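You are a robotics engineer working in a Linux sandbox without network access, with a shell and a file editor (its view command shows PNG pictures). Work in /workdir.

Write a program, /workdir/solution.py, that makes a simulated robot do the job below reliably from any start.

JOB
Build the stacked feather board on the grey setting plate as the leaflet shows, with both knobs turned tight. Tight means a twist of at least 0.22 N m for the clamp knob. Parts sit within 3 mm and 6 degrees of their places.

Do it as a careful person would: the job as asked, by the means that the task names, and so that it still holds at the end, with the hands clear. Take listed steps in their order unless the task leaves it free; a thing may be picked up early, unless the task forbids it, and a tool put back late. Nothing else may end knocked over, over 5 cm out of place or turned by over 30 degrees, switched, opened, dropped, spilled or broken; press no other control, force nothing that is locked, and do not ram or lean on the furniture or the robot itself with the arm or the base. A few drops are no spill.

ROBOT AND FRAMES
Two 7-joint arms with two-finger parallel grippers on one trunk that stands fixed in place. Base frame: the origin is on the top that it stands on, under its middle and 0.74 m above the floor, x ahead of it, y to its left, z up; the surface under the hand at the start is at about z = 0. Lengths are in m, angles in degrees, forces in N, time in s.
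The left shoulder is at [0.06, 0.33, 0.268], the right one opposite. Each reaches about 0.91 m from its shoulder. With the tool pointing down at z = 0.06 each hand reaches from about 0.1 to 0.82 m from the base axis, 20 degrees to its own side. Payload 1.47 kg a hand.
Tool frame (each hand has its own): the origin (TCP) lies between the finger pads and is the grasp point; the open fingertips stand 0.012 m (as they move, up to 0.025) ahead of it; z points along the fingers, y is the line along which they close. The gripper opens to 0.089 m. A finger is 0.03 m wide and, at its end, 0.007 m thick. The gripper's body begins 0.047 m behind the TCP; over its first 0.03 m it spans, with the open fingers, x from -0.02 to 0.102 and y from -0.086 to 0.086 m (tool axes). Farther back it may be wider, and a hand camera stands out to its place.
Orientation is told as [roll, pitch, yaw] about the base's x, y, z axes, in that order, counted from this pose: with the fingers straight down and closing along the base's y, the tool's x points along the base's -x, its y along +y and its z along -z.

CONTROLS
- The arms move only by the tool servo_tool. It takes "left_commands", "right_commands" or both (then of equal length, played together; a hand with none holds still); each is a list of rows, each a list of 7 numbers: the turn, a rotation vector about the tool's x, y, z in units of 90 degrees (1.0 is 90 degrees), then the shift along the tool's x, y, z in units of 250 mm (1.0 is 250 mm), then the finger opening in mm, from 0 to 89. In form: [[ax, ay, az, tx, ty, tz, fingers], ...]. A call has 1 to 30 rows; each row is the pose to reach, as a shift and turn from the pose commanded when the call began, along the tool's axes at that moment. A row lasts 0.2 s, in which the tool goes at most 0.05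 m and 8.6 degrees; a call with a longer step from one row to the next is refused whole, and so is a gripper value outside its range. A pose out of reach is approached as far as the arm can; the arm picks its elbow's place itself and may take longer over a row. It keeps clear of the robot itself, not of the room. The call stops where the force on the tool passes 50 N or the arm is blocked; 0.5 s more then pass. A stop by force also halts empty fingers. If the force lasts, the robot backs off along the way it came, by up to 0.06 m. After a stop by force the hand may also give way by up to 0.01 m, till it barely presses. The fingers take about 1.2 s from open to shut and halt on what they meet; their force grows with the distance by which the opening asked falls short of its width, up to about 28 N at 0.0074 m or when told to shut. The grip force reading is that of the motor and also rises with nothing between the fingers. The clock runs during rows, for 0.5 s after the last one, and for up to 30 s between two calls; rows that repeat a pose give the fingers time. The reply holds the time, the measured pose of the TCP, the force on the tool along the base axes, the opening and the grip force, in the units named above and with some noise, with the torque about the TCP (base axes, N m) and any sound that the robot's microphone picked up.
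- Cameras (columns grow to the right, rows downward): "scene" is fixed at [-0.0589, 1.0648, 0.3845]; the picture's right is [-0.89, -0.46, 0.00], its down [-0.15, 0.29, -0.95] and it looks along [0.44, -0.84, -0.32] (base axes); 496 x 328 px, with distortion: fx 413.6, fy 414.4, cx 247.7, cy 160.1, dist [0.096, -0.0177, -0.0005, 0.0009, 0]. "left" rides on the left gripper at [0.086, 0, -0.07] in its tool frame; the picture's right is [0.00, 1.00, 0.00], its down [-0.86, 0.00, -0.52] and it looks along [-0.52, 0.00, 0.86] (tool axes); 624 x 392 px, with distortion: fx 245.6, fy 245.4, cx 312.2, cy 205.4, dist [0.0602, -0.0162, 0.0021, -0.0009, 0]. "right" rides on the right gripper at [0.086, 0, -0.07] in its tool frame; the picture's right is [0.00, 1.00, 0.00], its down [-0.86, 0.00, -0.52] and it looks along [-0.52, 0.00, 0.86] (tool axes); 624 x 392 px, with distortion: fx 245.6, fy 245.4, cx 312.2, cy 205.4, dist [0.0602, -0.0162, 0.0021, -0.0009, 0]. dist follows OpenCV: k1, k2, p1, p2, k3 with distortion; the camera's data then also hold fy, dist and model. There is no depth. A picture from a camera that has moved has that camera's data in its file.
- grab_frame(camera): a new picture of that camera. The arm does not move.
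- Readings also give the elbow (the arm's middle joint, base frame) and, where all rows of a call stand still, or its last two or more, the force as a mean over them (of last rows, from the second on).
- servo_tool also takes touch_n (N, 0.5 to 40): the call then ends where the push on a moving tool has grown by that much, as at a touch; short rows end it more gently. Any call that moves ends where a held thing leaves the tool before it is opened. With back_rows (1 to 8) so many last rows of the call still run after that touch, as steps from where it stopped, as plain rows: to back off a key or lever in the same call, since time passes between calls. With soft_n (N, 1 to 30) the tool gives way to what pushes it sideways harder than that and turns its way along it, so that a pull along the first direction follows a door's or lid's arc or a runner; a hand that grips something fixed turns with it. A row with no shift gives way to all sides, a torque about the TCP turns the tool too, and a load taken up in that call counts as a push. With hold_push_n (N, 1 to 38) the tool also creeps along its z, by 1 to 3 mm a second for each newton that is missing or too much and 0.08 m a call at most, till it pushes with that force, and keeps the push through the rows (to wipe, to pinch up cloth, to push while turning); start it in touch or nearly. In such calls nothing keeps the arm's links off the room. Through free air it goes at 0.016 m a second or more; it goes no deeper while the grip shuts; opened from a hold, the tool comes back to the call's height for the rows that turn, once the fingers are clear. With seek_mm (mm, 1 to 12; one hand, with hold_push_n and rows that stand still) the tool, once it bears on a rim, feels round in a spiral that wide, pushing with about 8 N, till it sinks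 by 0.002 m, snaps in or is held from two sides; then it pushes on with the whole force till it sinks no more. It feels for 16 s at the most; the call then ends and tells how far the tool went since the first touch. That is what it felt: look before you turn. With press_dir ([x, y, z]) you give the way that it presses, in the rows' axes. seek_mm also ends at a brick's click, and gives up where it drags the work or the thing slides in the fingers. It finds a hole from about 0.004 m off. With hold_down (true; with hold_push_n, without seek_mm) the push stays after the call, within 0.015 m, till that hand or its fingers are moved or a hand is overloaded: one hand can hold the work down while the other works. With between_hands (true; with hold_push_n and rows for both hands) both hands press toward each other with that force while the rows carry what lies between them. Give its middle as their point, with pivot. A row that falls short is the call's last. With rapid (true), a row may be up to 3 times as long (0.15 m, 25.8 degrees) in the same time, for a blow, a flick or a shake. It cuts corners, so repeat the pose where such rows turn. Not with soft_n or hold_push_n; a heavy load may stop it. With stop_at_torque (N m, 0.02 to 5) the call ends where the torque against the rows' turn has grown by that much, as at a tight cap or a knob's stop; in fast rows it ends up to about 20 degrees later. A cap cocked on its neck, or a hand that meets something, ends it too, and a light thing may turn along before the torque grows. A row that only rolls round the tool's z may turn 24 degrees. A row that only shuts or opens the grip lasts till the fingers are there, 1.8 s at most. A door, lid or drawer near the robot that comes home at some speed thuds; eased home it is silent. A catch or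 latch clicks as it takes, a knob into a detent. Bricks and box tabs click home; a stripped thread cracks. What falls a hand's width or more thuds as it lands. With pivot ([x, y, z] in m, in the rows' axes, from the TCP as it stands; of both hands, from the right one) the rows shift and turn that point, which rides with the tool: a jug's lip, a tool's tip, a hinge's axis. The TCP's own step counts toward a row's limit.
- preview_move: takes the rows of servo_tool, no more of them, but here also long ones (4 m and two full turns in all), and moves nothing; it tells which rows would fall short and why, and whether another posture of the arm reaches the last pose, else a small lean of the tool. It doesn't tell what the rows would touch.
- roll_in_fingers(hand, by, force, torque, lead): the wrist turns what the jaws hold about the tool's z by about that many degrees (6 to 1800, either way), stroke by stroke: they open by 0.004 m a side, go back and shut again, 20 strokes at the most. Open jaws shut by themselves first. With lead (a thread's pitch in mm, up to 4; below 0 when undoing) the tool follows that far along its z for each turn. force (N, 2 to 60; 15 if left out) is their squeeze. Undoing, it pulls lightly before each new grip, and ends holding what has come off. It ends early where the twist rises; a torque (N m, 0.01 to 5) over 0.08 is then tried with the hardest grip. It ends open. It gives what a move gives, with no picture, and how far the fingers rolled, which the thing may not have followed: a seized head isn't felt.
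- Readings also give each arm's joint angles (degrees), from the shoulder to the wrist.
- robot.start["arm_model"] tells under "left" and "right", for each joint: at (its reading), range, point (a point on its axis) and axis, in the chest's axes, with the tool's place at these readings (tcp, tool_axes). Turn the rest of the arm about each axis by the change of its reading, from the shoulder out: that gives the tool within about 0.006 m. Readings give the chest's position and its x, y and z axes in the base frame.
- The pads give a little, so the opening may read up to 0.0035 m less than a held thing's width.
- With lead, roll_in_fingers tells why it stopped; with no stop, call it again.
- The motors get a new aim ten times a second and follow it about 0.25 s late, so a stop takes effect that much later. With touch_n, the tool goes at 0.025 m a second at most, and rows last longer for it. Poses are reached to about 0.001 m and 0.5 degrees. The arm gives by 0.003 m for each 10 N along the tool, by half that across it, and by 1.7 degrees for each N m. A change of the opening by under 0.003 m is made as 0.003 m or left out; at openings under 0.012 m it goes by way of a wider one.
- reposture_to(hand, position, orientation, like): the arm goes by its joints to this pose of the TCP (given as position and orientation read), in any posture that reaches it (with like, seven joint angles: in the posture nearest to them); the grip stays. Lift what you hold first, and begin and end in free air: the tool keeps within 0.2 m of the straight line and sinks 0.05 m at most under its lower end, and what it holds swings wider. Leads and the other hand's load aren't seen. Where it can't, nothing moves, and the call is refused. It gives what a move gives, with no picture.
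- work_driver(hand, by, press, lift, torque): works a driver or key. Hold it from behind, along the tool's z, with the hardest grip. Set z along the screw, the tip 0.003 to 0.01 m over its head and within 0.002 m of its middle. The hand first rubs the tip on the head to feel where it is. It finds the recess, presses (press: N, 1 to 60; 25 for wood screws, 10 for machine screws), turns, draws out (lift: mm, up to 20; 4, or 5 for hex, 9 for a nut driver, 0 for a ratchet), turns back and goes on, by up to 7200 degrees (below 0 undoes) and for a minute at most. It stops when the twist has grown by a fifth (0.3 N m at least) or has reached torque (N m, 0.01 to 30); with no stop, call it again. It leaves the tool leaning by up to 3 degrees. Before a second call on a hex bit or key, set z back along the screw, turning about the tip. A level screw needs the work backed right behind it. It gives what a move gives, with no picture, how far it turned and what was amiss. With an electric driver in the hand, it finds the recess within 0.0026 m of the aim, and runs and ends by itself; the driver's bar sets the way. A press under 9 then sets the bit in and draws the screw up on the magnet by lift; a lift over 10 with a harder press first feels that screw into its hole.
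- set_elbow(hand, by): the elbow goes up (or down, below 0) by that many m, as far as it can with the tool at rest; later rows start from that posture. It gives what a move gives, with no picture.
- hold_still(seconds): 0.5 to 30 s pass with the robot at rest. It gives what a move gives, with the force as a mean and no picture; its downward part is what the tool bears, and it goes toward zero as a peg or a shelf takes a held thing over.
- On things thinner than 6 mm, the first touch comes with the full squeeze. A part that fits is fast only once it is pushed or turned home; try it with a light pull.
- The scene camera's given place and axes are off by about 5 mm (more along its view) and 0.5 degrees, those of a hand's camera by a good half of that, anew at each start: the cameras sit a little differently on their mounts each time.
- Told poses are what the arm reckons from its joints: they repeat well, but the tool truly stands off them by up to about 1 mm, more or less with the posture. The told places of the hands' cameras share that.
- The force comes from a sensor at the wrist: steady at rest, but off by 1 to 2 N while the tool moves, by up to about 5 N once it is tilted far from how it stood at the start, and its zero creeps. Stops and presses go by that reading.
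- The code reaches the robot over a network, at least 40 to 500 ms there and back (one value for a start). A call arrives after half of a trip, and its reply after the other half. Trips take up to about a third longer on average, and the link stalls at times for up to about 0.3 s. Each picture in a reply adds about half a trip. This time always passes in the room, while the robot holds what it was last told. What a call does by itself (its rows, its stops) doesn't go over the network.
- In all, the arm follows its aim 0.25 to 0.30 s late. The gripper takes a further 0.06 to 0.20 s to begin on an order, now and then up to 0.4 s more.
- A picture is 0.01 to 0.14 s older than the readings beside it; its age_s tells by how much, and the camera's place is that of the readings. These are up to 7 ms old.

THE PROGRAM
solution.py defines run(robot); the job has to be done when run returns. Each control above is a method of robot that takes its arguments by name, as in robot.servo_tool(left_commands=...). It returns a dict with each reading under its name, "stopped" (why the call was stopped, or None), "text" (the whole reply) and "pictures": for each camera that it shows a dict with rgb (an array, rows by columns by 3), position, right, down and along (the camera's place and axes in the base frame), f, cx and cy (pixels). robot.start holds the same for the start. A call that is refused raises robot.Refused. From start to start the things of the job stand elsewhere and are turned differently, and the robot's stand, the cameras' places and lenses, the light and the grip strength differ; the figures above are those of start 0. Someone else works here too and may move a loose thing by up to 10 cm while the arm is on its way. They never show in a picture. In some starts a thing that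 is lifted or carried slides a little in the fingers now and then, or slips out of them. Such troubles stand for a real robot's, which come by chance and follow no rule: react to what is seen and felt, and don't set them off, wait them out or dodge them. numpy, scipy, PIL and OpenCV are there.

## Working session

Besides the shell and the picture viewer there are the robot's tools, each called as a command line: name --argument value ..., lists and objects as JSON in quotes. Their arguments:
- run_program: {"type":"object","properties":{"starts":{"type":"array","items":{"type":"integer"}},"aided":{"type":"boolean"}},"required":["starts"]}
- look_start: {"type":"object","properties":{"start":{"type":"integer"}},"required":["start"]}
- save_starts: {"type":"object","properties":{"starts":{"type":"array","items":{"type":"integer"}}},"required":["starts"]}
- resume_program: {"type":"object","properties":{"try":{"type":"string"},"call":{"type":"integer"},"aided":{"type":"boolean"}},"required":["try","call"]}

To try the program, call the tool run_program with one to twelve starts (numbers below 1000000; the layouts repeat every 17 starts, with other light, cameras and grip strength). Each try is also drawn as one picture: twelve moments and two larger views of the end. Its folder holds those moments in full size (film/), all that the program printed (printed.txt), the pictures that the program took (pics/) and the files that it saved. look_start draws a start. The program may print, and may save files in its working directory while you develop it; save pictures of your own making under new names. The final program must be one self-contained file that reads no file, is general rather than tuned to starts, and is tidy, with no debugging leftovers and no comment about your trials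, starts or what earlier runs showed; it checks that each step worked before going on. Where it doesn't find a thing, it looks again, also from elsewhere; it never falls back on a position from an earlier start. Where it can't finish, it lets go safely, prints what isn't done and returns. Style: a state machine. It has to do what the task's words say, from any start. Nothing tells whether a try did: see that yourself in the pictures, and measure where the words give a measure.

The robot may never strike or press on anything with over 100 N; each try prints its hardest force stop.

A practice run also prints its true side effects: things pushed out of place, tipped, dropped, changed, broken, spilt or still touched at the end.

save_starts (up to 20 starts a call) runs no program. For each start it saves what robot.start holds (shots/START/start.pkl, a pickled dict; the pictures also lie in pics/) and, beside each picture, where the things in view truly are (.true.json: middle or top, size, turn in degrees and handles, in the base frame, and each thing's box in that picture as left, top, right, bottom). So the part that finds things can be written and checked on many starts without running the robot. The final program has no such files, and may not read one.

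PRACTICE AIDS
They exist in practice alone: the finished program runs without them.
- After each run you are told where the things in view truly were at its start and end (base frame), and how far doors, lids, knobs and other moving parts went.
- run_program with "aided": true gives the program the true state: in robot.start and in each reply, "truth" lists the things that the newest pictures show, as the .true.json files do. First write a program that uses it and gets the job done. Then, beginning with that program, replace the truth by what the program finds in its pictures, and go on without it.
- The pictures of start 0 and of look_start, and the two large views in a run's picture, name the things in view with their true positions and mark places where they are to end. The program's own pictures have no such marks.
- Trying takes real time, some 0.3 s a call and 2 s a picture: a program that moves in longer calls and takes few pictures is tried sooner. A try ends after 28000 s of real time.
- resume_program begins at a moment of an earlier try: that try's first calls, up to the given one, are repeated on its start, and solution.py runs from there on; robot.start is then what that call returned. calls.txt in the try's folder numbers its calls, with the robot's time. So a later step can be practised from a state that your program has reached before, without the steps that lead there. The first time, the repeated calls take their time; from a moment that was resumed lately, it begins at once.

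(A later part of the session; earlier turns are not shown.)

```bash
cd /workdir; cat src/d_arm.py src/e_bench.py
```

```text
# ------------------------------------------------------------------ keeping clear
# Things in the room are rounded boxes (see block); what moves is rows of balls: x, y, z, radius.

class Solids:
    def __init__(self, boxes):
        frames = np.array([inv(T) for T, _, _ in boxes])
        self.turns, self.shifts = frames[:, :3, :3], frames[:, :3, 3:]
        self.halves = np.array([half for _, half, _ in boxes])[..., None]
        self.roundings = np.array([rounding for _, _, rounding in boxes])[:, None]

    def gaps(self, balls):
        outside = np.maximum(np.abs(self.turns @ balls[:, :3].T + self.shifts) - self.halves, 0)
        return (np.sqrt((outside ** 2).sum(1)) - self.roundings).min(0) - balls[:, 3]

    def gap(self, balls):
        return self.gaps(balls).min()

    def meet(self, start, rays, lengths):
        """Which rays meet a box before they end."""
        start, rays = self.turns @ start[:, None] + self.shifts, self.turns @ rays.T + 1e-12
        walls = [(side * (self.halves + self.roundings[..., None]) - start) / rays for side in (1, -1)]
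        return (np.maximum(np.minimum(*walls).max(1), 0) < np.minimum(np.maximum(*walls).min(1), lengths)).any(0)


def carried(T, balls):
    return np.column_stack([apply(T, balls[:, :3]), balls[:, 3]])


@functools.lru_cache(None)
def hand_balls(opening):
    """The hand in the tool's frame at an opening in mm."""
    half, tip = opening / 2, tip_reach(opening) / MM
    balls = [(0, 0, -140, 42), (94, 0, -86, 20), (72, 0, -98, 14), (50, 0, -108, 14), (-45, 0, -105, 20)]
    for side in (1, -1):
        balls += [(x, side * (half + 3.5), tip - z, 3.5) for x in (-11.5, -6, 0, 6, 11.5) for z in (3.5, 9)]
        balls += [(x, side * (half + 6.5), tip - z, 6.5) for x in (-8.5, 0, 8.5) for z in (18.5, 28, 38)]
        balls += [(0, side * (half + 18), tip - 52, 18), (0, side * (36 + half * 0.7), -52, 19),
                  (0, side * 24, -77, 32), (0, side * 22, -110, 38)]
    return np.array(balls) * MM


# ------------------------------------------------------------------ the arms

TRUNK = block(0, 0, 135, 0, 0, 270, 0, 38)


class Fault(Exception):
    """Something did not go as planned; the state machine decides what follows."""


class OutOfReach(Fault):
    """An arm cannot get where a plan wants it."""


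class Chain:
    """An arm's kinematics."""

    MARGIN = np.array([10, 8, 10, 3, 10, 8, 7])

    def __init__(self, start, hand):
        model, chest = start["arm_model"][hand], np.array(start["chest position"])
        self.rest, self.limits = np.array(model["at"]), np.array(model["range"])
        self.points = np.array(model["point"]) + chest
        self.axes = np.array(model["axis"]) / norm(model["axis"])[:, None]
        self.tool = pose(model["tcp"] + chest,
                         Rotation.from_matrix(np.transpose(model["tool_axes"])).as_rotvec(degrees=True))
        self.base, self.wrist_sense = self.points[0, :2], np.sign(self.axes[6] @ self.tool[:3, 2])

    def forward(self, joints):
        """The tool's frame, and a point on each joint's axis and its direction."""
        T, points, axes = np.eye(4), [], []
        for point, axis, angle in zip(self.points, self.axes, joints - self.rest):
            points.append(T[:3, :3] @ point + T[:3, 3])
            axes.append(T[:3, :3] @ axis)
            step = pose(turn=axis * angle)
            step[:3, 3] = point - step[:3, :3] @ point
            T = T @ step
        return T @ self.tool, np.array(points), np.array(axes)

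    def follow(self, joints, goal, swing=None):
        """The nearest joint angles that reach the goal; swing tilts the elbow's axis by so many degrees."""
        for _ in range(30):
            T, points, axes = self.forward(joints)
            error = np.r_[goal[:3, 3] - T[:3, 3], 0.3 * np.radians(turn_of(goal @ inv(T)))]
            slope = np.vstack([np.cross(axes, T[:3, 3] - points).T, 0.3 * axes.T])
            if swing is not None:
                error = np.r_[error, 0.2 * (np.sin(np.radians(swing)) - axes[3, 2])]
                slope = np.vstack([slope, 0.2 * np.cross(axes, axes[3])[:, 2] * (np.arange(7) < 3)])
            if norm(error) < 3e-4:
                return joints
            step = np.degrees(slope.T @ np.linalg.solve(slope @ slope.T + 2e-4 * np.eye(len(error)), error))
            joints = joints + step * min(1, 20 / np.abs(step).max())
        return None

    def posture(self, goal, swing):
        """Joint angles for the goal with the elbow up, or None."""
        wrist = apply(goal, (0, 0, -0.2))[:2] - self.base
        far = norm(wrist)
        if not 0.13 < far < 0.73:
            return None
        joints = np.array([np.degrees(np.arctan2(wrist[1], wrist[0])) * self.axes[0, 2],
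                           130 * (far - 0.35), 0, 205 - 190 * far, 0, 45, 0])
        T, _, axes = self.forward(joints)
        joints[6] = np.degrees(np.arctan2(np.cross(T[:3, 0], goal[:3, 0]) @ axes[6], T[:3, 0] @ goal[:3, 0]))
        joints = self.follow(joints, goal, swing)
        if joints is not None:
            joints[::2] = wrap(joints[::2])
        return joints if self.allows(joints) else None

    def allows(self, joints):
        return joints is not None and np.all((joints > self.limits[:, 0] + self.MARGIN)
                                             & (joints < self.limits[:, 1] - self.MARGIN))

    def balls(self, joints):
        """The tool's frame, and the links from the shoulder to the wrist as balls."""
        T, points, axes = self.forward(joints)
        forearm = axes[4] * (axes[4] @ (points[4] - points[3]))
        middles = [*np.linspace(points[1], points[2], 5), points[3],
                   *np.linspace(points[4] - forearm, points[4], 5), apply(T, (0, 0, -0.21))]
        return T, np.column_stack([middles, [0.07] * 6 + [0.055] * 6])

    def column(self, margin=0):
        """The arm's foot, with its flange."""
        x, y = self.base / MM
        return [block(x, y, 135, 0, 0, 270, 0, 52 + margin), block(x, y, 4, 0, 0, 0, 0, 30)] + [
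            block(x, y, 4, 110, 44, 0, yaw, 5) for yaw in (0, 45, 90, 135)]


class Arm:
    """One arm: its latest readings, the pose it was told to take, and its ways of moving."""

    def __init__(self, robot, hand):
        self.robot, self.hand = robot, hand
        self.chain = Chain(robot.start, hand)
        self.read(robot.start)
        self.aim, self.opening = self.pose, 89.0
        self.told_mount = inv(self.pose) @ camera_frame(robot.start["pictures"][hand])
        self.mount = self.told_mount.copy()

    def read(self, reply):
        def value(name):
            return np.array(reply[f"{self.hand}_{name}"], float)

        turn = Rotation.from_euler("xyz", value("orientation"), degrees=True).as_rotvec(degrees=True)
        self.pose = pose(value("position"), turn) @ DOWN
        self.joints, self.gap, self.moment = value("joint angles"), value("opening") / MM, value("moment")
        self.force = value("mean force" if f"{self.hand}_mean force" in reply else "ft_force")
        self.stopped, self.text = reply["stopped"], reply.get("text", "")

    def view_of(self, picture):
        tool = camera_frame(picture) @ inv(self.told_mount)
        tool[:3, 3] = self.pose[:3, 3]
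        return View(picture, tool, self.mount, self.gap)

    def look(self):
        return self.view_of(self.robot.grab_frame(camera=self.hand)["pictures"][self.hand])

    def rows(self, poses):
        steps = [inv(self.aim) @ T for T in poses]
        return {self.hand + "_commands": [np.r_[turn_of(step) / 90, step[:3, 3] / 0.25, self.opening].tolist()
                                          for step in steps]}

    def servo(self, poses, **options):
        self.read(self.robot.servo_tool(**self.rows(poses), **options))
        off = inv(poses[-1]) @ self.pose
        short = "out of reach" in self.text and (norm(off[:3, 3]) > 0.003 or norm(turn_of(off)) > 3)
        self.aim = self.pose if self.stopped or short or "hold_push_n" in options else poses[-1]
        if short and not self.stopped:
            print(self.text[self.text.find("out of reach"):][:200].replace("\n", " "))  #dbg
            raise OutOfReach(f"the {self.hand} hand fell short")

    def line(self, goal, step):
        change = inv(self.aim) @ goal
        shift, turn = change[:3, 3], turn_of(change)
        count = int(np.ceil(max(norm(shift) / step, norm(turn) / 7, 1)))
        return [self.aim @ pose(shift * k / count, turn * k / count) for k in range(1, count + 1)]

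    def glide(self, goal, step=0.02):
        """Goes straight to the goal through free air."""
        poses = self.line(goal, step)
        for first in range(0, len(poses), 30):
            self.servo(poses[first:first + 30])
            if self.stopped:
                raise Fault(f"the {self.hand} hand was stopped ({self.stopped})")

    def rise(self, height):
        self.glide(raised(self.aim, max(height - self.aim[2, 3], 0)))

    def feel(self, goal, force, step=0.004):
        """Goes straight toward the goal till it meets something; says whether it did."""
        way = [self.aim] + self.line(goal, 0.0002)
        self.servo(self.line(goal, max(step, norm(goal[:3, 3] - self.aim[:3, 3]) / 29)), touch_n=force)
        if self.stopped and "row's line" in self.stopped:
            self.aim = min(way, key=lambda T: norm(T[:3, 3] - self.pose[:3, 3]))
        return bool(self.stopped)

    def miss(self, goal, point):
        """How far a point of the tool's frame lies from where the goal would have it."""
        return apply(self.pose, point) - apply(goal, point)

    def settle(self, goal, point, tolerance):
        """Comes down to the goal from a little above, again and again, till the point is where it should be.

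        Says whether the tool met something."""
        for attempt in range(8):
            aim = goal if attempt == 0 else pose(-0.5 * self.miss(goal, point)) @ self.aim
            self.servo([raised(aim, height * MM) for height in (5, 5, 3.3, 1.6, 0)], touch_n=6)
            if self.stopped or norm(self.miss(goal, point)[:2]) < tolerance:
                break
        return bool(self.stopped)

    def twist(self, axis, angle, step, lead, **options):
        """Turns clockwise about an upright axis, sinking by `lead` for each turn."""
        self.servo([flat(*axis, -lead * a / 360, -a) @ flat(*-axis) @ self.aim
                    for a in np.linspace(0, angle, int(np.ceil(angle / step)) + 1)[1:]], **options)

    def roll(self, angle):
        """Rolls the empty hand about its own axis."""
        self.servo([self.aim @ pose(turn=(0, 0, a)) for a in np.linspace(0, angle, int(abs(angle) / 20) + 2)[1:]])

    def can_glide(self, goal):
        return "fall short" not in self.robot.preview_move(**self.rows(self.line(goal, 0.03)))["text"]

    def can_reach(self, goal):
        text = self.robot.preview_move(**self.rows([goal]))["text"]  #dbg
        print("   preview", text[:260]) if "no clear posture" in text else 0  #dbg
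        return "no clear posture" not in self.robot.preview_move(**self.rows([goal]))["text"]

    def set_fingers(self, opening):
        self.opening = float(opening)
        self.servo([self.aim] * 2)

    def reposture(self, joints, goal):
        angles = Rotation.from_matrix((goal @ DOWN)[:3, :3]).as_euler("xyz", degrees=True)
        self.read(self.robot.reposture_to(hand=self.hand, position=goal[:3, 3].tolist(),
                                          orientation=angles.tolist(), like=joints.tolist()))
        self.aim = self.pose if self.stopped else goal
        if self.stopped:
            raise Fault(f"the {self.hand} arm was stopped ({self.stopped})")


# ------------------------------------------------------------------ the bench

class Part:
    def __init__(self, shape, T, fallen=False):
        self.shape, self.pose, self.fallen = shape, T, fallen

    @property
    def middle(self):
        return apply(self.pose, SKINS[self.shape][:, :3].mean(0))

    def boxes(self):
        return [(self.pose @ T, half, rounding) for T, half, rounding in self.shape.bulk]


def corners_of(box):
    T, half, rounding = box
    return apply(T, np.array(list(itertools.product((-1, 1), repeat=3))) * (half + rounding))


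def ahead_of(view):
    """The middle of the patch of table that a view shows best."""
    camera = view.camera
    return camera[:2, 3] + 0.8 * camera[2, 3] * camera[:2, 2]


def find_plate(views):
    found = [pair for view in views for pair in detect(view, PLATE, ahead_of(view), 0.3)]
    return max(found, key=lambda pair: pair[1])[0] if found else None


def plate_edges(view, T):
    """The plate's edges that stand out from this side: its far rim, the groove and the screws at its corners."""
    outer = rim(PLATE.outline, 18, 3)
    return np.vstack([outer[~facing(view, T, outer)], rim(PLATE.holes[0], 18, 3, True),
                      *[rim(screw, 18.7, 1.2, True) for screw in PLATE.holes[1:]]])


def calibrate(views, plate):
    """A camera's place on its hand and the plate's pose, from views of the plate all round."""
    def unknowns(x):
        return (views[0].mount @ pose(x[:3] * [3, 3, 5] * MM, x[3:6] * 0.4),
                plate @ flat(x[6] * 4 * MM, x[7] * 4 * MM, 0, x[8]))

    def place(x):
        mount, T = unknowns(x)
        return [inv(view.tool @ mount) @ T for view in views]

    x, _, match = align([(view, plate_edges(view, plate)) for view in views], place, 9, (12, 8, 5, 3, 2, 1.5))
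    return *unknowns(x), match


class Bench:
    """What is known of the bench: bare table, things to keep clear of, and the loose parts."""

    def __init__(self, views, plate, feet):
        self.plate, self.feet = Part(PLATE, plate), feet
        self.cells = grid((0, -0.9), (0.85, 1.1), 0, LEAFLET.grain)
        seen, wood, paper = np.zeros((3, *self.cells.shape[:2]), np.float32)
        for view in views:
            near = norm(self.cells - view.camera[:3, 3]) < 0.6
            for total, colour in ((wood, WOOD), (paper, PAPER)):
                value, visible = plan_view(view, colour(*np.moveaxis(view.tint, -1, 0)), self.cells)
                total += value * (visible & near)
            seen += visible & near
        patches = ndimage.label(ndimage.binary_opening(wood > 0.7, iterations=2))[0]
        self.bare = np.isin(patches, np.flatnonzero(np.bincount(patches.ravel()) > 1500)) & (patches > 0)
        self.fixtures, self.loose, self.built = self.plate.boxes(), [], []
        self.add_wall_and_leaflets(paper > 0.5)
        self.gather(views, (BAR, BODY))
        self.add_foreign_things((seen > 0) & (wood < 0.7), paper > 0.5)
        self.gather(views, (FEATHER, SPACER, KNOB))

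    def add_wall_and_leaflets(self, paper):
        rear = self.cells[0, self.bare.sum(0) > 8, 0].max()
        self.fixtures.append(block(rear / MM + 500, 0, 0, 1000, 4000, 2000))
        for T, _ in best_places((~self.bare * (0.95 + 0.05 * paper)).astype(np.float32), self.cells, LEAFLET, 3):
            if (self.plate.pose[0, 3] + 0.1 < T[0, 3] < rear - 0.1
                    and paper[norm(self.cells - apply(T, (0, 0.05, 0))) < 0.15].mean() > 0.1):
                self.fixtures += Part(LEAFLET, T).boxes()

    def add_foreign_things(self, covered, paper):
        """Whatever else covers a long patch of the table is taken for a tall thing of another job."""
        table = np.zeros(covered.shape, np.uint8)
        cv2.fillConvexPoly(table, cv2.convexHull(np.argwhere(self.bare)[:, ::-1].astype(np.int32)), 1)
        covered &= ndimage.binary_erosion(table, iterations=3) & (self.cells[..., 0] > 0.14)
        known = Solids(self.fixtures + [box for part in self.loose for box in part.boxes()])
        covered[covered] = known.gaps(np.column_stack([self.cells[covered], np.zeros(covered.sum())])) > 0.025
        blobs, count = ndimage.label(ndimage.binary_opening(covered, iterations=2))
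        for label in range(1, count + 1):
            places = self.cells[blobs == label][:, :2] / MM
            if np.ptp(places, axis=0).max() > 90:
                height = 270 if paper[blobs == label].mean() > 0.3 else 130
                self.fixtures += [block(*(band.min(0) + band.max(0)) / 2, 0, *np.ptp(band, axis=0), 2 * height, 0, 8)
                                  for band in np.array_split(places, 3)]

    def is_open(self, T, room=0.008):
        """Whether a loose part could lie here: on the table, and not within something else."""
        return T[0, 3] > 0.03 and Solids(self.fixtures).gap(np.array([[*T[:2, 3], 0.01, 0]])) > room

    def has_room(self, part):
        """Whether a part could be where it seems to be, without its middle being inside something else."""
        return Solids(self.fixtures).gap(np.array([[*part.middle, 0]])) > 0

    def lacks(self, shape):
        return sum(part.shape is shape for part in self.loose + self.built) < NEEDED[shape]

    def gather(self, views, shapes):
        """Takes, for each shape, the finds that the views agree on most."""
        for shape in shapes:
            finds = [pair for view in views for pair in detect(view, shape, ahead_of(view), 0.3)
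                     if self.is_open(pair[0])]
            for _ in range(NEEDED[shape]):
                if finds:
                    best = max(finds, key=lambda pair: pair[1] + sum(
                        match for T, match in finds if apart(T, pair[0]) < 0.008
                        and abs(wrap(yaw_of(T) - yaw_of(pair[0]), shape.period or 1)) < 10))[0]
                    self.loose.append(Part(shape, best))
                    finds = [pair for pair in finds if apart(pair[0], best) > shape.radius * 0.8]

    def boxes(self, but=None):
        return self.fixtures + [box for part in self.loose + self.built if part is not but for box in part.boxes()]

    def masked(self, view, part, also=()):
        """The view less what is hidden by things that stand as high as the part's top, or higher."""
        level = part.pose[2, 3] + part.shape.height - 0.002
        others = [corners_of(box) for other in {part, *self.loose, *self.built, *also} for box in other.boxes()
                  if other is not part or box[2] > 0 and part.shape is BAR]
        return view.without(view.covered([corners for corners in others if corners[:, 2].max() > level], 1))

    def refit(self, view, part, spread, also=(), reaches=(5, 3, 2, 1.5)):
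        """Fits a part where it is thought to be."""
        edges = plate_edges(view, part.pose) if part.shape is PLATE else part.shape.edges
        if part.shape is KNOB and part in self.built:
            edges = KNOB_RING
        return fit([(self.masked(view, part, also), edges)], part.pose, spread, reaches)

    def free_spots(self, part):
        """Places on the bare table with room around them for the part, the nearest to the plate first."""
        room = ndimage.distance_transform_edt(self.bare) * LEAFLET.grain
        spots = self.cells[::4, ::4][room[::4, ::4] > min(part.shape.radius, 0.05)]
        gaps = Solids(self.boxes(part)).gaps(np.column_stack([spots, np.zeros(len(spots))]))
        spots = spots[(gaps > part.shape.radius + 0.015) & (spots[:, 0] > 0.25)]
        return spots[np.argsort(norm(spots - self.plate.pose[:3, 3]) + 0.3 * norm(spots - part.pose[:3, 3]))]

    def update(self, view, middle, span=0.13):
        """Brings the loose parts near `middle` up to date; returns those that the view shows."""
        shown = []
        for part in [part for part in self.loose if norm(part.pose[:2, 3] - middle) < span and not part.fallen]:
            result = self.refit(view, part, (3, 3, 0, 0, 0, 4 if part.shape.period else 0), reaches=(7, 5, 3, 2, 1.5))
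            print("   see", part.shape.name, part.pose[:2, 3], "d %.1f seen %.2f match %.2f" % (apart(result.pose, part.pose) / MM, result.seen, result.match)) if result.match < 0.6 and result.seen > 0.5 else 0  #dbg
            if result.seen > 0.5 and result.match > LOOKS[part.shape][2] - 0.08:
                part.pose = result.pose
                shown.append(part)
            elif result.seen > 0.85 and result.match < 0.45 and apart(view.camera, part.pose) < view.camera[2, 3]:
                self.loose.remove(part)
        fallen = [part for part in self.loose if part.fallen]
        for shape in NEEDED:
            if sum(part.shape is shape for part in shown + self.built) < NEEDED[shape]:
                for T, _ in detect(view, shape, middle, span):
                    if self.is_open(T) and all(apart(T, part.pose) > 0.012 for part in shown + fallen):
                        self.loose = [part for part in self.loose if part in shown or part.shape is not shape
                                      or apart(T, part.pose) > shape.radius]
                        shown.append(Part(shape, T))
                        self.loose.append(shown[-1])
        return shown

    def unexplained(self, view, shape):
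        """The view less the known things that could be taken for a part of this shape."""
        alike = {shape, *{KNOB: [PLATE], BAR: [PLATE, SPACER]}.get(shape, [])}
        pixels = view.showing(Solids(self.fixtures[1:] + self.feet)) & (shape not in (FEATHER, BODY))
        for part in sorted([self.plate] + self.loose + self.built, key=lambda part: part.pose[2, 3]):
            if part.shape in alike or part.shape is BODY:
                pixels[view.covered(map(corners_of, part.boxes()), 3 * (part.shape in alike))] = part.shape in alike
        return view.without(pixels)

    def find_fallen(self, views, shape, middle, span, seat):
        """The pose of a missing part near `middle`, however it lies on the table, the board or the seat; or None."""
        views = [self.unexplained(view, shape) for view in views]
        patches, bodies = [], [part.pose[2, 3] + BODY.height for part in self.built if part.shape is BODY]
        for level in {0, PLATE.height, seat[2, 3], *bodies} if len(views) > 1 and self.lacks(shape) else ():
            for vote, cell in colour_patches(views, shape, grid(middle - span, middle + span,
                                                                level + 0.7 * shape.height, 2.5 * shape.grain)):
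                if apart(pose(cell), self.plate.pose) < 0.14 if level else self.is_open(pose(cell), -0.005):
                    patches.append((vote, (*cell[:2], level)))
        finds = [lying_pose(views, shape, np.array(spot)) for _, spot in sorted(patches)[:-6:-1]]
        finds = [(T, match) for T, match in finds if self.has_room(Part(shape, T))]
        print("   fallen", [round(float(m), 2) for _, m in finds])  #dbg
        T, match = max(finds, key=lambda find: find[1], default=(None, 0))
        return T if match > 0.35 else None
```

```bash
cd /workdir; cat src/f_plan.py; sed -n 1,330p src/g_job.py
```

```text
# ------------------------------------------------------------------ ways to hold the parts

HOVER = 0.17


class Hold:
    """The fingertips at x, y, z (mm) of a part, the tool leaning about the line along which they close.

    z is the height of the tips' lower corners; `by_corner` puts these over x, y, not the tips' middles.
    `frame` is the tool's pose on the part, `landing` its pose over the place where the part is put down."""

    def __init__(self, x, y, z, yaw, width, lean, cost=0.0, by_corner=False, spare=16):
        tip = flat(x * MM, y * MM, z * MM, yaw) @ DOWN @ pose(turn=(0, lean, 0))
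        corner = tip[:3, 0] * -0.015 * np.sign(lean)
        self.frame = pose(-corner * (by_corner, by_corner, 1)) @ tip @ pose((0, 0, -tip_reach(width)))
        self.width, self.opening, self.cost = width, width + spare, cost + abs(lean) / 10
        self.landing = self.frame

    def clears(self, boxes):
        """Whether the open fingers come down past the part's own bulk."""
        return all(Solids(boxes).gap(carried(raised(self.frame, height), hand_balls(self.opening))) > 0.003
                   for height in (0, 0.006, 0.012))


def knob_holds(leans):
    """Each jaw lies on one lobe, which puts the knob's axis midway between them."""
    return [Hold(0, 0, 9, yaw, 41, lean) for yaw in range(0, 360, 36) for lean in leans]


def rail_holds(xs, leans):
    return [Hold(x, y, 5.5, yaw, width, lean, cost + abs(x) / 20) for y, width, cost in ((-32.5, 33, 0), (37, 22, 0.3))
            for yaw in (0, 180) for x in xs for lean in leans]


def feather_holds(leans):
    """By the tail, by the head, from end to end, and aslant over the tail, which swings into line as the jaws shut."""
    return [hold for turn, lean in itertools.product((0, 180), leans) for hold in (
        Hold(-12.25, -23.2, 2.5, 60 + turn, 7.8, lean), Hold(0, 12.4, 2.5, 75 + turn, 15.7, lean, 1, by_corner=True),
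        Hold(-7, -12.1, 2.5, 150 + turn, 58.5, lean, 3, spare=10),
        *[Hold(-13.3, -25, 2.5, 60 + turn + skew, 7.8, lean, 5, spare=34) for skew in (35, -35)])
        if hold.clears(FEATHER.bulk)]


LEANS = (0, 15, -15, 28, -28, 40, -40, 50, -50)
FITTING_HOLDS = {  # holds in which a part can be fitted
    BAR: [Hold(-25, 0, 4, 0, 19, 0), Hold(25, 0, 4, 180, 19, 0)],
    BODY: rail_holds((0, -15, 15), (0,)),
    FEATHER: [Hold(-12.25, -23.2, 2, 240, 7.8, 0), Hold(-13.25, -24.9, 2, 240, 7.8, -12, 2)],
    SPACER: [Hold(0, 0, 10, yaw, 28, 0) for yaw in range(0, 360, 30)],
    KNOB: knob_holds((0,)),
}
SHIFTING_HOLDS = {  # holds in which a part can be put elsewhere on the table
    BAR: [Hold(side * 25, 0, 2, 90 + side * 90, 19, lean) for side in (1, -1) for lean in (0, 12)] + [
        Hold(x, 0, 60, yaw, 8, lean, 4) for x in STUD_X for yaw in (90, 270) for lean in LEANS[:7]],
    BODY: rail_holds((0, -25, 25), LEANS[:5]),
    FEATHER: feather_holds(LEANS),
    SPACER: [Hold(0, 0, 6, yaw, 28, lean) for yaw in range(0, 360, 30) for lean in LEANS],
    KNOB: knob_holds(LEANS),
}


# Where a fallen part can be gripped: a point (mm) and a direction in its own frame, its width there, how steep
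# that direction may lie, and through how many degrees the part may be left to topple when it is put down.
Grip = collections.namedtuple("Grip", "point across width slope topple", defaults=(0.45, 0))
GRIPS = {
    BAR: [Grip((0, 0, 4.5), UP, 9), Grip((0, 0, 4.5), (0, 1, 0), 19), *[Grip((x, 0, 36), (1, 0, 0), 8) for x in STUD_X]],
    BODY: [Grip((0, 37, 9.5), (0, 1, 0), 22), Grip((0, -32.5, 9.5), (0, 1, 0), 33)],
    FEATHER: [Grip((0, 6, 8), UP, 16, topple=67), Grip((-13, -24.5, 8), UP, 16, topple=67),
              Grip((-12.25, -23.2, 8), (0.866, -0.5, 0), 7.8), Grip((-7, -12.1, 8), (0.5, 0.866, 0), 58.5, 0.1)],
    SPACER: [Grip((0, 0, 14), flat(0, 0, 0, yaw)[:3, 0], 28, 0.14) for yaw in range(0, 180, 15)],
    KNOB: [Grip(apply(flat(0, 0, 0, yaw), (6.8, 0, 18)), flat(0, 0, 0, yaw)[:3, 1], 41, 0.3) for yaw in range(0, 360, 72)],
}
# How the fingers take a grip: their depth below it, offset along it and spare opening (mm), and the cost of that.
BITES = ((12, 0, 16, 0), (2, 0, 10, 8), (2, 9, 10, 10), (2, -9, 10, 10))
MOST_TILT = 52


def upright(shape, T):
    return (abs(T[2, 2]) if shape is SPACER else T[2, 2]) > 0.99


def fallen_holds(part):
    """For each rest into which one swing of the hand brings a fallen part: its pose there, and the holds.

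    The hand swings about the line along which the jaws close, so that neither finger gets under the part."""
    skin, holds = SKINS[part.shape][:, :3], []
    floor = apply(part.pose, skin)[:, 2].min() / MM
    for grip, turn, lean, (depth, aside, spare, cost) in itertools.product(
            GRIPS[part.shape], (90, -90), (*LEANS, 58), BITES):
        (x, y, z), axis = apply(part.pose, np.array(grip.point) * MM) / MM, part.pose[:3, :3] @ grip.across
        if abs(axis[2]) < grip.slope:
            tips, yaw = max(floor + 2, z - depth), np.degrees(np.arctan2(axis[1], axis[0])) + turn
            hold = Hold(x - aside * axis[1], y + aside * axis[0], tips, yaw, grip.width, lean, cost, z - tips < 10, spare)
            if hold.clears(part.boxes()):
                hold.frame = inv(part.pose) @ hold.frame
                holds.append((grip, hold))
    for rest in RESTS[part.shape]:
        lying, fitting = swing(rest, -UP), []
        lying[2, 3] = -apply(lying, skin)[:, 2].min()
        for grip, hold in holds:
            tool, hold = lying @ hold.frame, copy.copy(hold)
            back = turn_of(swing(tool[:3, 2], -UP))
            short = max(0, norm(back) - MOST_TILT)
            if short <= grip.topple and abs(tool[2, 1]) < 0.45:
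                released = pose(turn=back * short / (short + MOST_TILT)) @ lying
                released = raised(released, -apply(released, skin)[:, 2].min())
                balls = carried(released @ hold.frame, hand_balls(hold.width))
                fall = max(0, (1.25 * balls[:, 3] - balls[:, 2]).max())
                hold.landing = raised(released, fall) @ hold.frame
                hold.cost += (tilt_of(hold.landing) + 2 * short) / 10 + fall / 0.005 + abs(tool[2, 1]) * 10
                fitting.append(hold)
        if fitting:
            yield lying, fitting


def load_balls(shape, in_hand):
    """A held part as balls in the tool's frame."""
    corners = np.array(list(itertools.product((-1, 0, 1), (-1, 1), (-1, 1))))
    return np.vstack([np.column_stack([apply(in_hand @ T, corners * half), np.full(len(corners), rounding + 0.008)])
                      for T, half, rounding in shape.bulk])


# ------------------------------------------------------------------ planning moves

# A way down to a goal: the pose and joint angles above it, the least gap on the way, and whether
# the arm has to fold up, swing its elbow or turn its wrist so far that it may fall short.
Reach = collections.namedtuple("Reach", "goal hover joints gap strained")


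class Planner:
    """Finds postures and routes for one arm among given boxes."""

    def __init__(self, chain, boxes):
        self.chain, self.room, self.room_and_foot = chain, Solids(boxes), Solids(boxes + chain.column(22))

    def hand_gap(self, T, balls):
        balls = carried(T, balls)
        above_table = (balls[:, 2] - balls[:, 3])[balls[:, 3] > 0.01].min()
        return min(self.room_and_foot.gap(balls), above_table)

    def links_clear(self, joints):
        return self.chain.allows(joints) and self.room.gap(self.chain.balls(joints)[1]) > 0.005

    def stance(self, goal, above=()):
        """Joint angles at the last of the poses `above`, from which the tool can go through them to the goal.

        Also tells whether that strains the arm."""
        for swing in (0, 15, -15, 30, -30, 45, -45):
            joints = low = self.chain.posture(goal, swing)
            for T in above:
                joints = self.chain.follow(joints, T) if self.links_clear(joints) else None
            if self.links_clear(joints):
                return joints, low[3] > 175 or abs(swing) > 15 or abs(joints[2]) > 60 or abs(joints[4]) > 80
        return None, True

    def reach(self, goal, opening, least=0.003):
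        """A straight way down to the goal with the fingers at this opening, or None."""
        height = max(HOVER - goal[2, 3], 0.06)
        gap = min(self.hand_gap(raised(goal, share * height), hand_balls(opening))
                  for share in (0, 0.05, 0.1, 0.2, 0.35, 0.5, 0.75, 1))
        above = [raised(goal, share * height) for share in (0.25, 0.5, 0.75, 1)]
        joints, strained = self.stance(goal, above) if gap > least else (None, True)
        return None if joints is None else Reach(goal, above[-1], joints, gap, strained)

    def route(self, start, end, balls, detours):
        """The joint angles to stop at on a clear way from start to end with at least so many detours, or None."""
        def drawn_in(joints):
            T = self.chain.forward(joints)[0]
            out = T[:2, 3] - self.chain.base
            bearing = np.clip(np.arctan2(out[1], out[0]), -1.1, 1.1)
            place = self.chain.base + 0.34 * np.array([np.cos(bearing), np.sin(bearing)])
            return self.chain.follow(joints, flat(*place, 0.27, yaw_of(T @ DOWN)) @ DOWN, 0)

        def gap(joints):
            T, links = self.chain.balls(joints)
            return min(self.hand_gap(T, balls), self.room.gap(links))

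        least = min(0.02, gap(start), gap(end)) - 0.004
        for via in ([], [(start + end) / 2], [start], [end], [start, end]):
            stops = [start, *map(drawn_in, via), end]
            if len(via) >= detours and all(map(self.chain.allows, stops[1:-1])) and all(
                    gap(joints) > least for a, b in zip(stops, stops[1:]) for joints in np.linspace(a, b, 20)):
                return [stop for a, b in zip(stops, stops[1:])
                        for stop in np.linspace(a, b, 2 + int(abs(a[0] - b[0]) / 75))[1:]]
        return None


# ------------------------------------------------------------------ the job

Step = collections.namedtuple("Step", "shape tier x")
STEPS = [Step(BAR, 0, 0),
         Step(BODY, 0, 0), *[Step(FEATHER, 0, x) for x in POCKET_X], *[Step(SPACER, 0, x) for x in STUD_X],
         Step(BODY, 1, 0), *[Step(FEATHER, 1, x) for x in POCKET_X], *[Step(KNOB, 1, x) for x in STUD_X]]
TIER_Z = (9 * MM, 56 * MM)
STROKE, PITCH, TIGHT = 216, 1.25 * MM, 0.38  # a knob's turn per grip (degrees), its thread, its final twist (N m)
MOST_FAULTS, MOST_CHOICES, MOST_TOLL = 50, 200, 3.3

# How a part goes in: the heights over its seat (m) at which it enters and at which it is let go, the
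# push (N) that tells of a miss, and the offsets (mm) at which it is tried.
Fitting = collections.namedtuple("Fitting", "mouth let_go force offsets")
FITTINGS = {
    BAR: Fitting(0.009, 0.0065, 2, [(0, y) for y in (0, 0, 0.5, -0.5, 1, -1)]),
    BODY: Fitting(None, 0.0005, 6, [(x, 0) for x in (0, 0.9, -0.9, 1.8, -1.8)]),
    FEATHER: Fitting(0.016, 0.0005, 2.5, [(0, 0), (0, 0), (0.7, 0), (-0.7, 0), (0, 0.7), (0, -0.7)]),
    SPACER: Fitting(None, 0.0005, 6, [(0, 0)] * 3),
    KNOB: Fitting(None, 0.014, 6, [(0, 0), (1, 0), (-1, 0), (0, 1), (0, -1)]),
}

# Which arm takes which part in which hold, and where to; step is None when it is only put elsewhere.
Plan = collections.namedtuple("Plan", "arm part hold pick place target step")


class Job:
    """The state machine. Each state is a method that returns the next one; a Fault leads to `recover`."""

    def __init__(self, robot):
        self.robot = robot
        self.arms = [Arm(robot, "left"), Arm(robot, "right")]
        self.crew, self.views, self.parked = [], [], set()
        self.plate = self.bench = self.plan = self.in_hand = self.sighted = None
        self.placed, self.slack, self.handy, self.hints = {}, set(), set(), []
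        self.setbacks, self.tries, self.faults, self.attempt = [], collections.Counter(), 0, 0

    def run(self, state):
        while state:
            debug_state(self, state)  #dbg
            try:
                state = state()
            except (Fault, self.robot.Refused) as fault:
                print(f"{state.__name__}: {fault}")
                self.faults += 1
                if self.plan:
                    self.blame(fault)
                state = self.recover if self.bench and self.faults < MOST_FAULTS else self.give_up

    def blame(self, fault):
        """Notes the poses of the tool that had a part in a fault, so that later plans shun them."""
        arm, _, _, pick, place = self.plan[:5]
        if not isinstance(fault, OutOfReach):
            self.setbacks.append((arm, pick.goal, 1))
        elif self.in_hand is None:
            self.setbacks.append((arm, pick.goal, 3))
        else:
            self.setbacks += [(arm, pick.goal, 1.5), (arm, place.goal, 1.5)]

    # ---- where things belong

    @property
    def step(self):
        return next((step for step in STEPS if step not in self.placed or step in self.slack), None)

    def seat(self, step):
        """The pose in which a step's part belongs, from the measured poses of the parts under it."""
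        def under(other):
            return self.placed[other].pose if other in self.placed else self.seat(other)

        if step.shape is BAR:
            return self.plate @ GROOVE
        if step.shape is FEATHER:
            return under(Step(BODY, step.tier, 0)) @ flat(step.x * MM, -49.15 * MM, 3 * MM)
        on_body = 0 if step.shape is BODY else BODY.height
        return under(STEPS[0]) @ flat(step.x * MM, 0, TIER_Z[step.tier] + on_body)

    def mouth(self, step):
        """How high over its seat a step's part enters: the rim of its pocket, or the tips of the studs."""
        return FITTINGS[step.shape].mouth or GROOVE[2, 3] + STUD_TOP - self.seat(step)[2, 3]

    def finished_boxes(self):
        return [box for step in STEPS for box in Part(step.shape, self.seat(step)).boxes()]

    def askew(self):
        """Whether the top body has to be squared up before the next part goes on."""
        step = Step(BODY, self.step.tier, 0)
        if step not in self.placed or self.tries["squaring", step] >= 4 or Step(KNOB, 1, STUD_X[0]) in self.placed:
            return False
        slots = apply(inv(self.seat(step)) @ self.placed[step].pose, lift([(x, 0) for x in STUD_X], 0))
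        return np.abs(slots[:, 1]).max() > (0.003 if self.step.shape is FEATHER else 0.0012)

    def in_seat(self, step, T):
        """Whether a part at T sits where it belongs; a body may lie anywhere along its slots."""
        off = inv(self.seat(step)) @ T
        play = (0.0025, 0.008 if step.shape is BODY else 0.0025, 0.0025)
        turn = wrap(yaw_of(off), step.shape.period) if step.shape.period > 90 else 0
        return all(np.abs(off[:3, 3]) < play) and abs(turn) < 6 and off[2, 2] > 0.995

    def build_in(self, step, part):
        if step not in self.placed:
            self.bench.loose.remove(part)
            self.bench.built.append(part)
            self.placed[step], part.fallen = part, False

    def lose(self, part, where):
        """Forgets where a part is, and notes where to look for it."""
        for parts in (self.bench.loose, self.bench.built):
            parts[:] = [other for other in parts if other is not part]
        self.placed = {step: other for step, other in self.placed.items() if other is not part}
        self.hints.append((part.shape, where[:2, 3]))

    def holding(self):
        return abs(self.plan.arm.gap - self.plan.hold.width) < 4

    def check_grip(self):
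        if not self.holding():
            raise Fault(f"the {self.plan.part.shape.name} is not between the fingers")

    # ---- getting about

    def planner(self, arm, but=None, others_parked=True, more=()):
        if self.bench:
            boxes = self.bench.boxes(but)
        else:
            boxes = [block(0, 0, 0, 3000, 3000, 200), block(980, 0, 0, 1000, 3000, 480)]
        for other in self.arms:
            if other is not arm:
                boxes = boxes + other.chain.column(65) + [TRUNK]
                if not others_parked:
                    T, links = other.chain.balls(other.joints)
                    boxes += [(pose(ball[:3]), np.zeros(3), ball[3])
                              for ball in [*links, *carried(T, hand_balls(89))] if ball[3] > 0.012]
        return Planner(arm.chain, boxes + list(more))

    def travel(self, arm, joints, goal, make_room=True):
        """Takes an arm by its joints to a posture, after parking the other one."""
        for other in self.arms:
            if make_room and other is not arm and other not in self.parked:
                self.park(other)
        balls, held = hand_balls(round(arm.opening)), None
        if self.in_hand is not None and arm is self.plan.arm:
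            held = self.plan.part
            balls = np.vstack([balls, load_balls(held.shape, self.in_hand)])
        planner = self.planner(arm, held, others_parked=False)
        for detours in range(3):
            if stops := planner.route(arm.joints, joints, balls, detours):
                self.parked.discard(arm)
                with contextlib.suppress(self.robot.Refused):
                    for stop in stops[:-1]:
                        arm.reposture(stop, arm.chain.forward(stop)[0])
                    return arm.reposture(joints, goal)
                print("   refused", arm.hand, arm.joints.round(), [stop.round() for stop in stops])  #dbg
        raise OutOfReach(f"the {arm.hand} arm has no clear route")

    def park(self, arm):
        bearing = np.copysign(52, arm.chain.base[1])
        goal = flat(*arm.chain.base, 0.3, bearing) @ flat(0.42, 0, 0, 180) @ DOWN
        self.travel(arm, arm.chain.posture(goal, 0), goal, make_room=False)
        self.parked.add(arm)

    def look_from(self, arm, x, y, z, yaw):
        """A view from this place, or None where the arm cannot get there."""
        goal = flat(x, y, z, yaw) @ DOWN
        planner = self.planner(arm)
        joints = planner.stance(goal)[0] if planner.hand_gap(goal, hand_balls(89)) > 0.01 else None
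        if joints is None:
            return None
        try:
            self.travel(arm, joints, goal)
        except OutOfReach:
            return None
        if arm.opening < 89:
            arm.set_fingers(89)
        return arm.look()

    def look_at(self, place, arm, yaws=None, height=0.13, back=0.02):
        """A view of a place from the first of these sides that the arm can get to, or None."""
        for yaw in yaws or yaw_of(arm.aim @ DOWN) + np.array([0, 40, -40, 90, -90, 180]):
            if view := self.look_from(arm, *(flat(*place, height, yaw) @ flat(-back, 0))[:3, 3], yaw):
                return view
        return None

    def look_round(self, place, height, back):
        """Views of a place from three sides, as far as an arm gets there."""
        views = []
        for arm in sorted(self.crew, key=lambda arm: norm(arm.chain.base - place) + 0.2 * (arm in self.parked)):
            out = place - arm.chain.base
            for side in np.degrees(np.arctan2(out[1], out[0])) + np.array([60, 180, 300]):
                view = (self.look_at(place, arm, [side, side + 35, side - 35], height, back)
                        or self.look_at(place, arm, [side, side + 35, side - 35], height + 0.07, back - 0.04))
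                views += [view] if view else []
            if len(views) > 1:
                break
        return views

    # ---- making plans

    def toll(self, arm, goal):
        """How much has gone wrong for an arm at or near a pose of its tool."""
        return sum(weight * np.exp(-(norm(T[:3, 3] - goal[:3, 3]) / 0.03) ** 2)
                   * (0.2 + np.exp(-(norm(turn_of(inv(T) @ goal)) / 12) ** 2))
                   for other, T, weight in self.setbacks if other is arm)

    def reach(self, planner, arm, goal, opening, least=0.003):
        return planner.reach(goal, opening, least) if self.toll(arm, goal) < MOST_TOLL else None

    def placings(self, arm, step):
        """For each hold with which the arm can fit the step's part: hold, reach and target."""
        planner, seat, found = self.planner(arm), self.seat(step), []
        wrist = -arm.chain.wrist_sense * STROKE / 2 if step.shape is KNOB else 0
        known = {}
        for hold in FITTING_HOLDS[step.shape]:
            options = []
            for turn in range(0, 360, 36 if step.shape is KNOB else step.shape.period or 30):
                target = seat @ flat(0, 0, 0, turn)
                goal = raised(target, FITTINGS[step.shape].let_go) @ hold.frame
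                key = (goal.round(5) + 0.0).tobytes()
                if key not in known:
                    known[key] = self.reach(planner, arm, goal, hold.width + 6, 0.0015)
                if known[key]:
                    cost = abs(known[key].joints[6] - wrist) / 90 + self.toll(arm, goal)
                    options.append((cost, turn, known[key], target))
            if options:
                found.append((hold, *min(options)[2:]))
        return found

    def fitting_plan(self, step, parts, placings, strained):
        """The best way to take one of the parts straight to its seat, or None."""
        plans = []
        for part, arm in itertools.product(parts, placings):
            planner = self.planner(arm, part)
            for hold, place, target in placings[arm]:
                pick = not part.fallen and self.reach(planner, arm, part.pose @ hold.frame, hold.opening)
                if pick and pick.strained <= strained:
                    cost = (hold.cost + self.toll(arm, pick.goal) + self.toll(arm, place.goal) + (arm in self.parked)
                            + max(0, 1 - pick.gap / 0.01) + 1.5 * place.strained
                            + abs(pick.joints[6] - place.joints[6]) / 500)
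                    plans.append((cost, Plan(arm, part, hold, pick, place, target, step)))
        return min(plans, key=lambda pair: pair[0])[1] if plans else None

    def picks(self, part, holds, strained, more=()):
        """The ways to lift a part from where it lies, the handiest first: cost, arm, hold and reach."""
        planners = {arm: self.planner(arm, part, more=more) for arm in self.crew}
        ways = [(hold.cost + self.toll(arm, part.pose @ hold.frame), arm, hold) for arm in self.crew for hold in holds]
        for cost, arm, hold in sorted(ways, key=lambda way: way[0]):
            pick = self.reach(planners[arm], arm, part.pose @ hold.frame, hold.opening)
            if pick and pick.strained <= strained:
                yield cost + 3 * max(0, 1 - pick.gap / 0.012), arm, hold, pick

    def shifting_plan(self, part, holds, strained, takers, lying=np.eye(4)):
        """A way to lay the part where one of the takers, pairs of arm and hold, gets it with ease; or None."""
        def easy(arm, goal, opening, least):
            reach = self.reach(planners[arm], arm, goal, opening, least)
            return reach if reach and not reach.strained else None

        picks = sorted(itertools.islice(self.picks(part, holds, strained), 8), key=lambda way: way[0])
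        planners = {arm: self.planner(arm, part, more=self.finished_boxes()) for arm in self.crew}
        for spot, yaw in itertools.product(self.bench.free_spots(part)[:120:3] if picks else (), range(0, 360, 30)):
            target = flat(*spot, yaw)
            if any(easy(arm, target @ lying @ hold.frame, hold.opening, 0.004 if part.fallen else 0.01)
                   for arm, hold in takers):
                for _, arm, hold, pick in picks:
                    if place := easy(arm, target @ hold.landing, hold.opening, 0.003):
                        return Plan(arm, part, hold, pick, place, target @ lying, None)
        return None

    def aside_plan(self, part, strained):
        """A way to put an upright part where it is easy to get at, or None."""
        takers = [(self.crew[0], FITTING_HOLDS[part.shape][0])]
        return self.shifting_plan(part, SHIFTING_HOLDS[part.shape], strained, takers)

    def righting_plan(self, part, strained):
        """A way to turn a fallen part nearer to upright, or else to lay it where that can be done; or None."""
        for lying, holds in fallen_holds(part):
            if upright(part.shape, lying):
                lying, onward, then = np.eye(4), None, FITTING_HOLDS[part.shape][:2]
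            else:
                onward, then = next(fallen_holds(Part(part.shape, lying)), (lying, []))
            takers = [(arm, hold) for hold in sorted(then, key=lambda hold: hold.cost)[:2] for arm in self.crew]
            if not np.array_equal(onward, lying) and (plan := self.shifting_plan(part, holds, strained, takers, lying)):
                return plan
        return None

    def clearing_plan(self):
        """A way to right a fallen part, or to shift one that the board would make hard to get at; or None."""
        for part, strained in itertools.product(self.bench.loose, (False, True)):
            if part in self.handy or self.tries["clearing", part] >= 3:
                continue
            picks = self.picks(part, SHIFTING_HOLDS[part.shape], strained, self.finished_boxes())
            if not part.fallen and (part.shape is BAR or any(pick.gap > 0.006 for *_, pick in picks)):
                self.handy.add(part)
                continue
            plan = (self.righting_plan if part.fallen else self.aside_plan)(part, strained)
            self.tries["clearing", part] += bool(plan or strained)
            if plan:
                return plan
        return None

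    def freeing_plan(self, parts):
        """A way to shift a neighbour that keeps the fingers from these parts, or None."""
        skin = np.vstack([apply(part.pose, SKINS[part.shape][:, :3]) for part in parts])
        for other in self.bench.loose:
            near = Solids(other.boxes()).gap(np.column_stack([skin, np.zeros(len(skin))])) < 0.03
            if near and not (other.fallen or other in parts or self.tries["freeing", other]):
                self.tries["freeing", other] += 1
                if plan := self.aside_plan(other, False) or self.aside_plan(other, True):
                    return plan
        return None

    def go_down_on(self, step, T, holds, wrist):
        """Brings open fingers down around a part that is built in, as if it lay at T."""
        part, options = self.placed[step], []
        for arm, hold in itertools.product(self.crew, holds):
            if reach := self.reach(self.planner(arm, part), arm, T @ hold.frame, hold.opening):
                cost = (hold.cost + self.toll(arm, reach.goal) + (arm in self.parked) + 2 * reach.strained
                        + abs(reach.joints[6] - arm.chain.wrist_sense * wrist) / 90)
                options.append((cost, Plan(arm, part, hold, reach, reach, T, step)))
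        if not options:
            raise Fault(f"the {part.shape.name} on the board cannot be reached")
        self.plan = min(options, key=lambda pair: pair[0])[1]
        arm, _, hold, reach = self.plan[:4]
        self.travel(arm, reach.joints, reach.hover)
        arm.set_fingers(hold.opening)
        arm.glide(raised(reach.goal, 0.025))
        if arm.feel(reach.goal, 3):
            raise Fault(f"the fingers met something beside the {part.shape.name}")

    # ---- states: getting to know the bench
```

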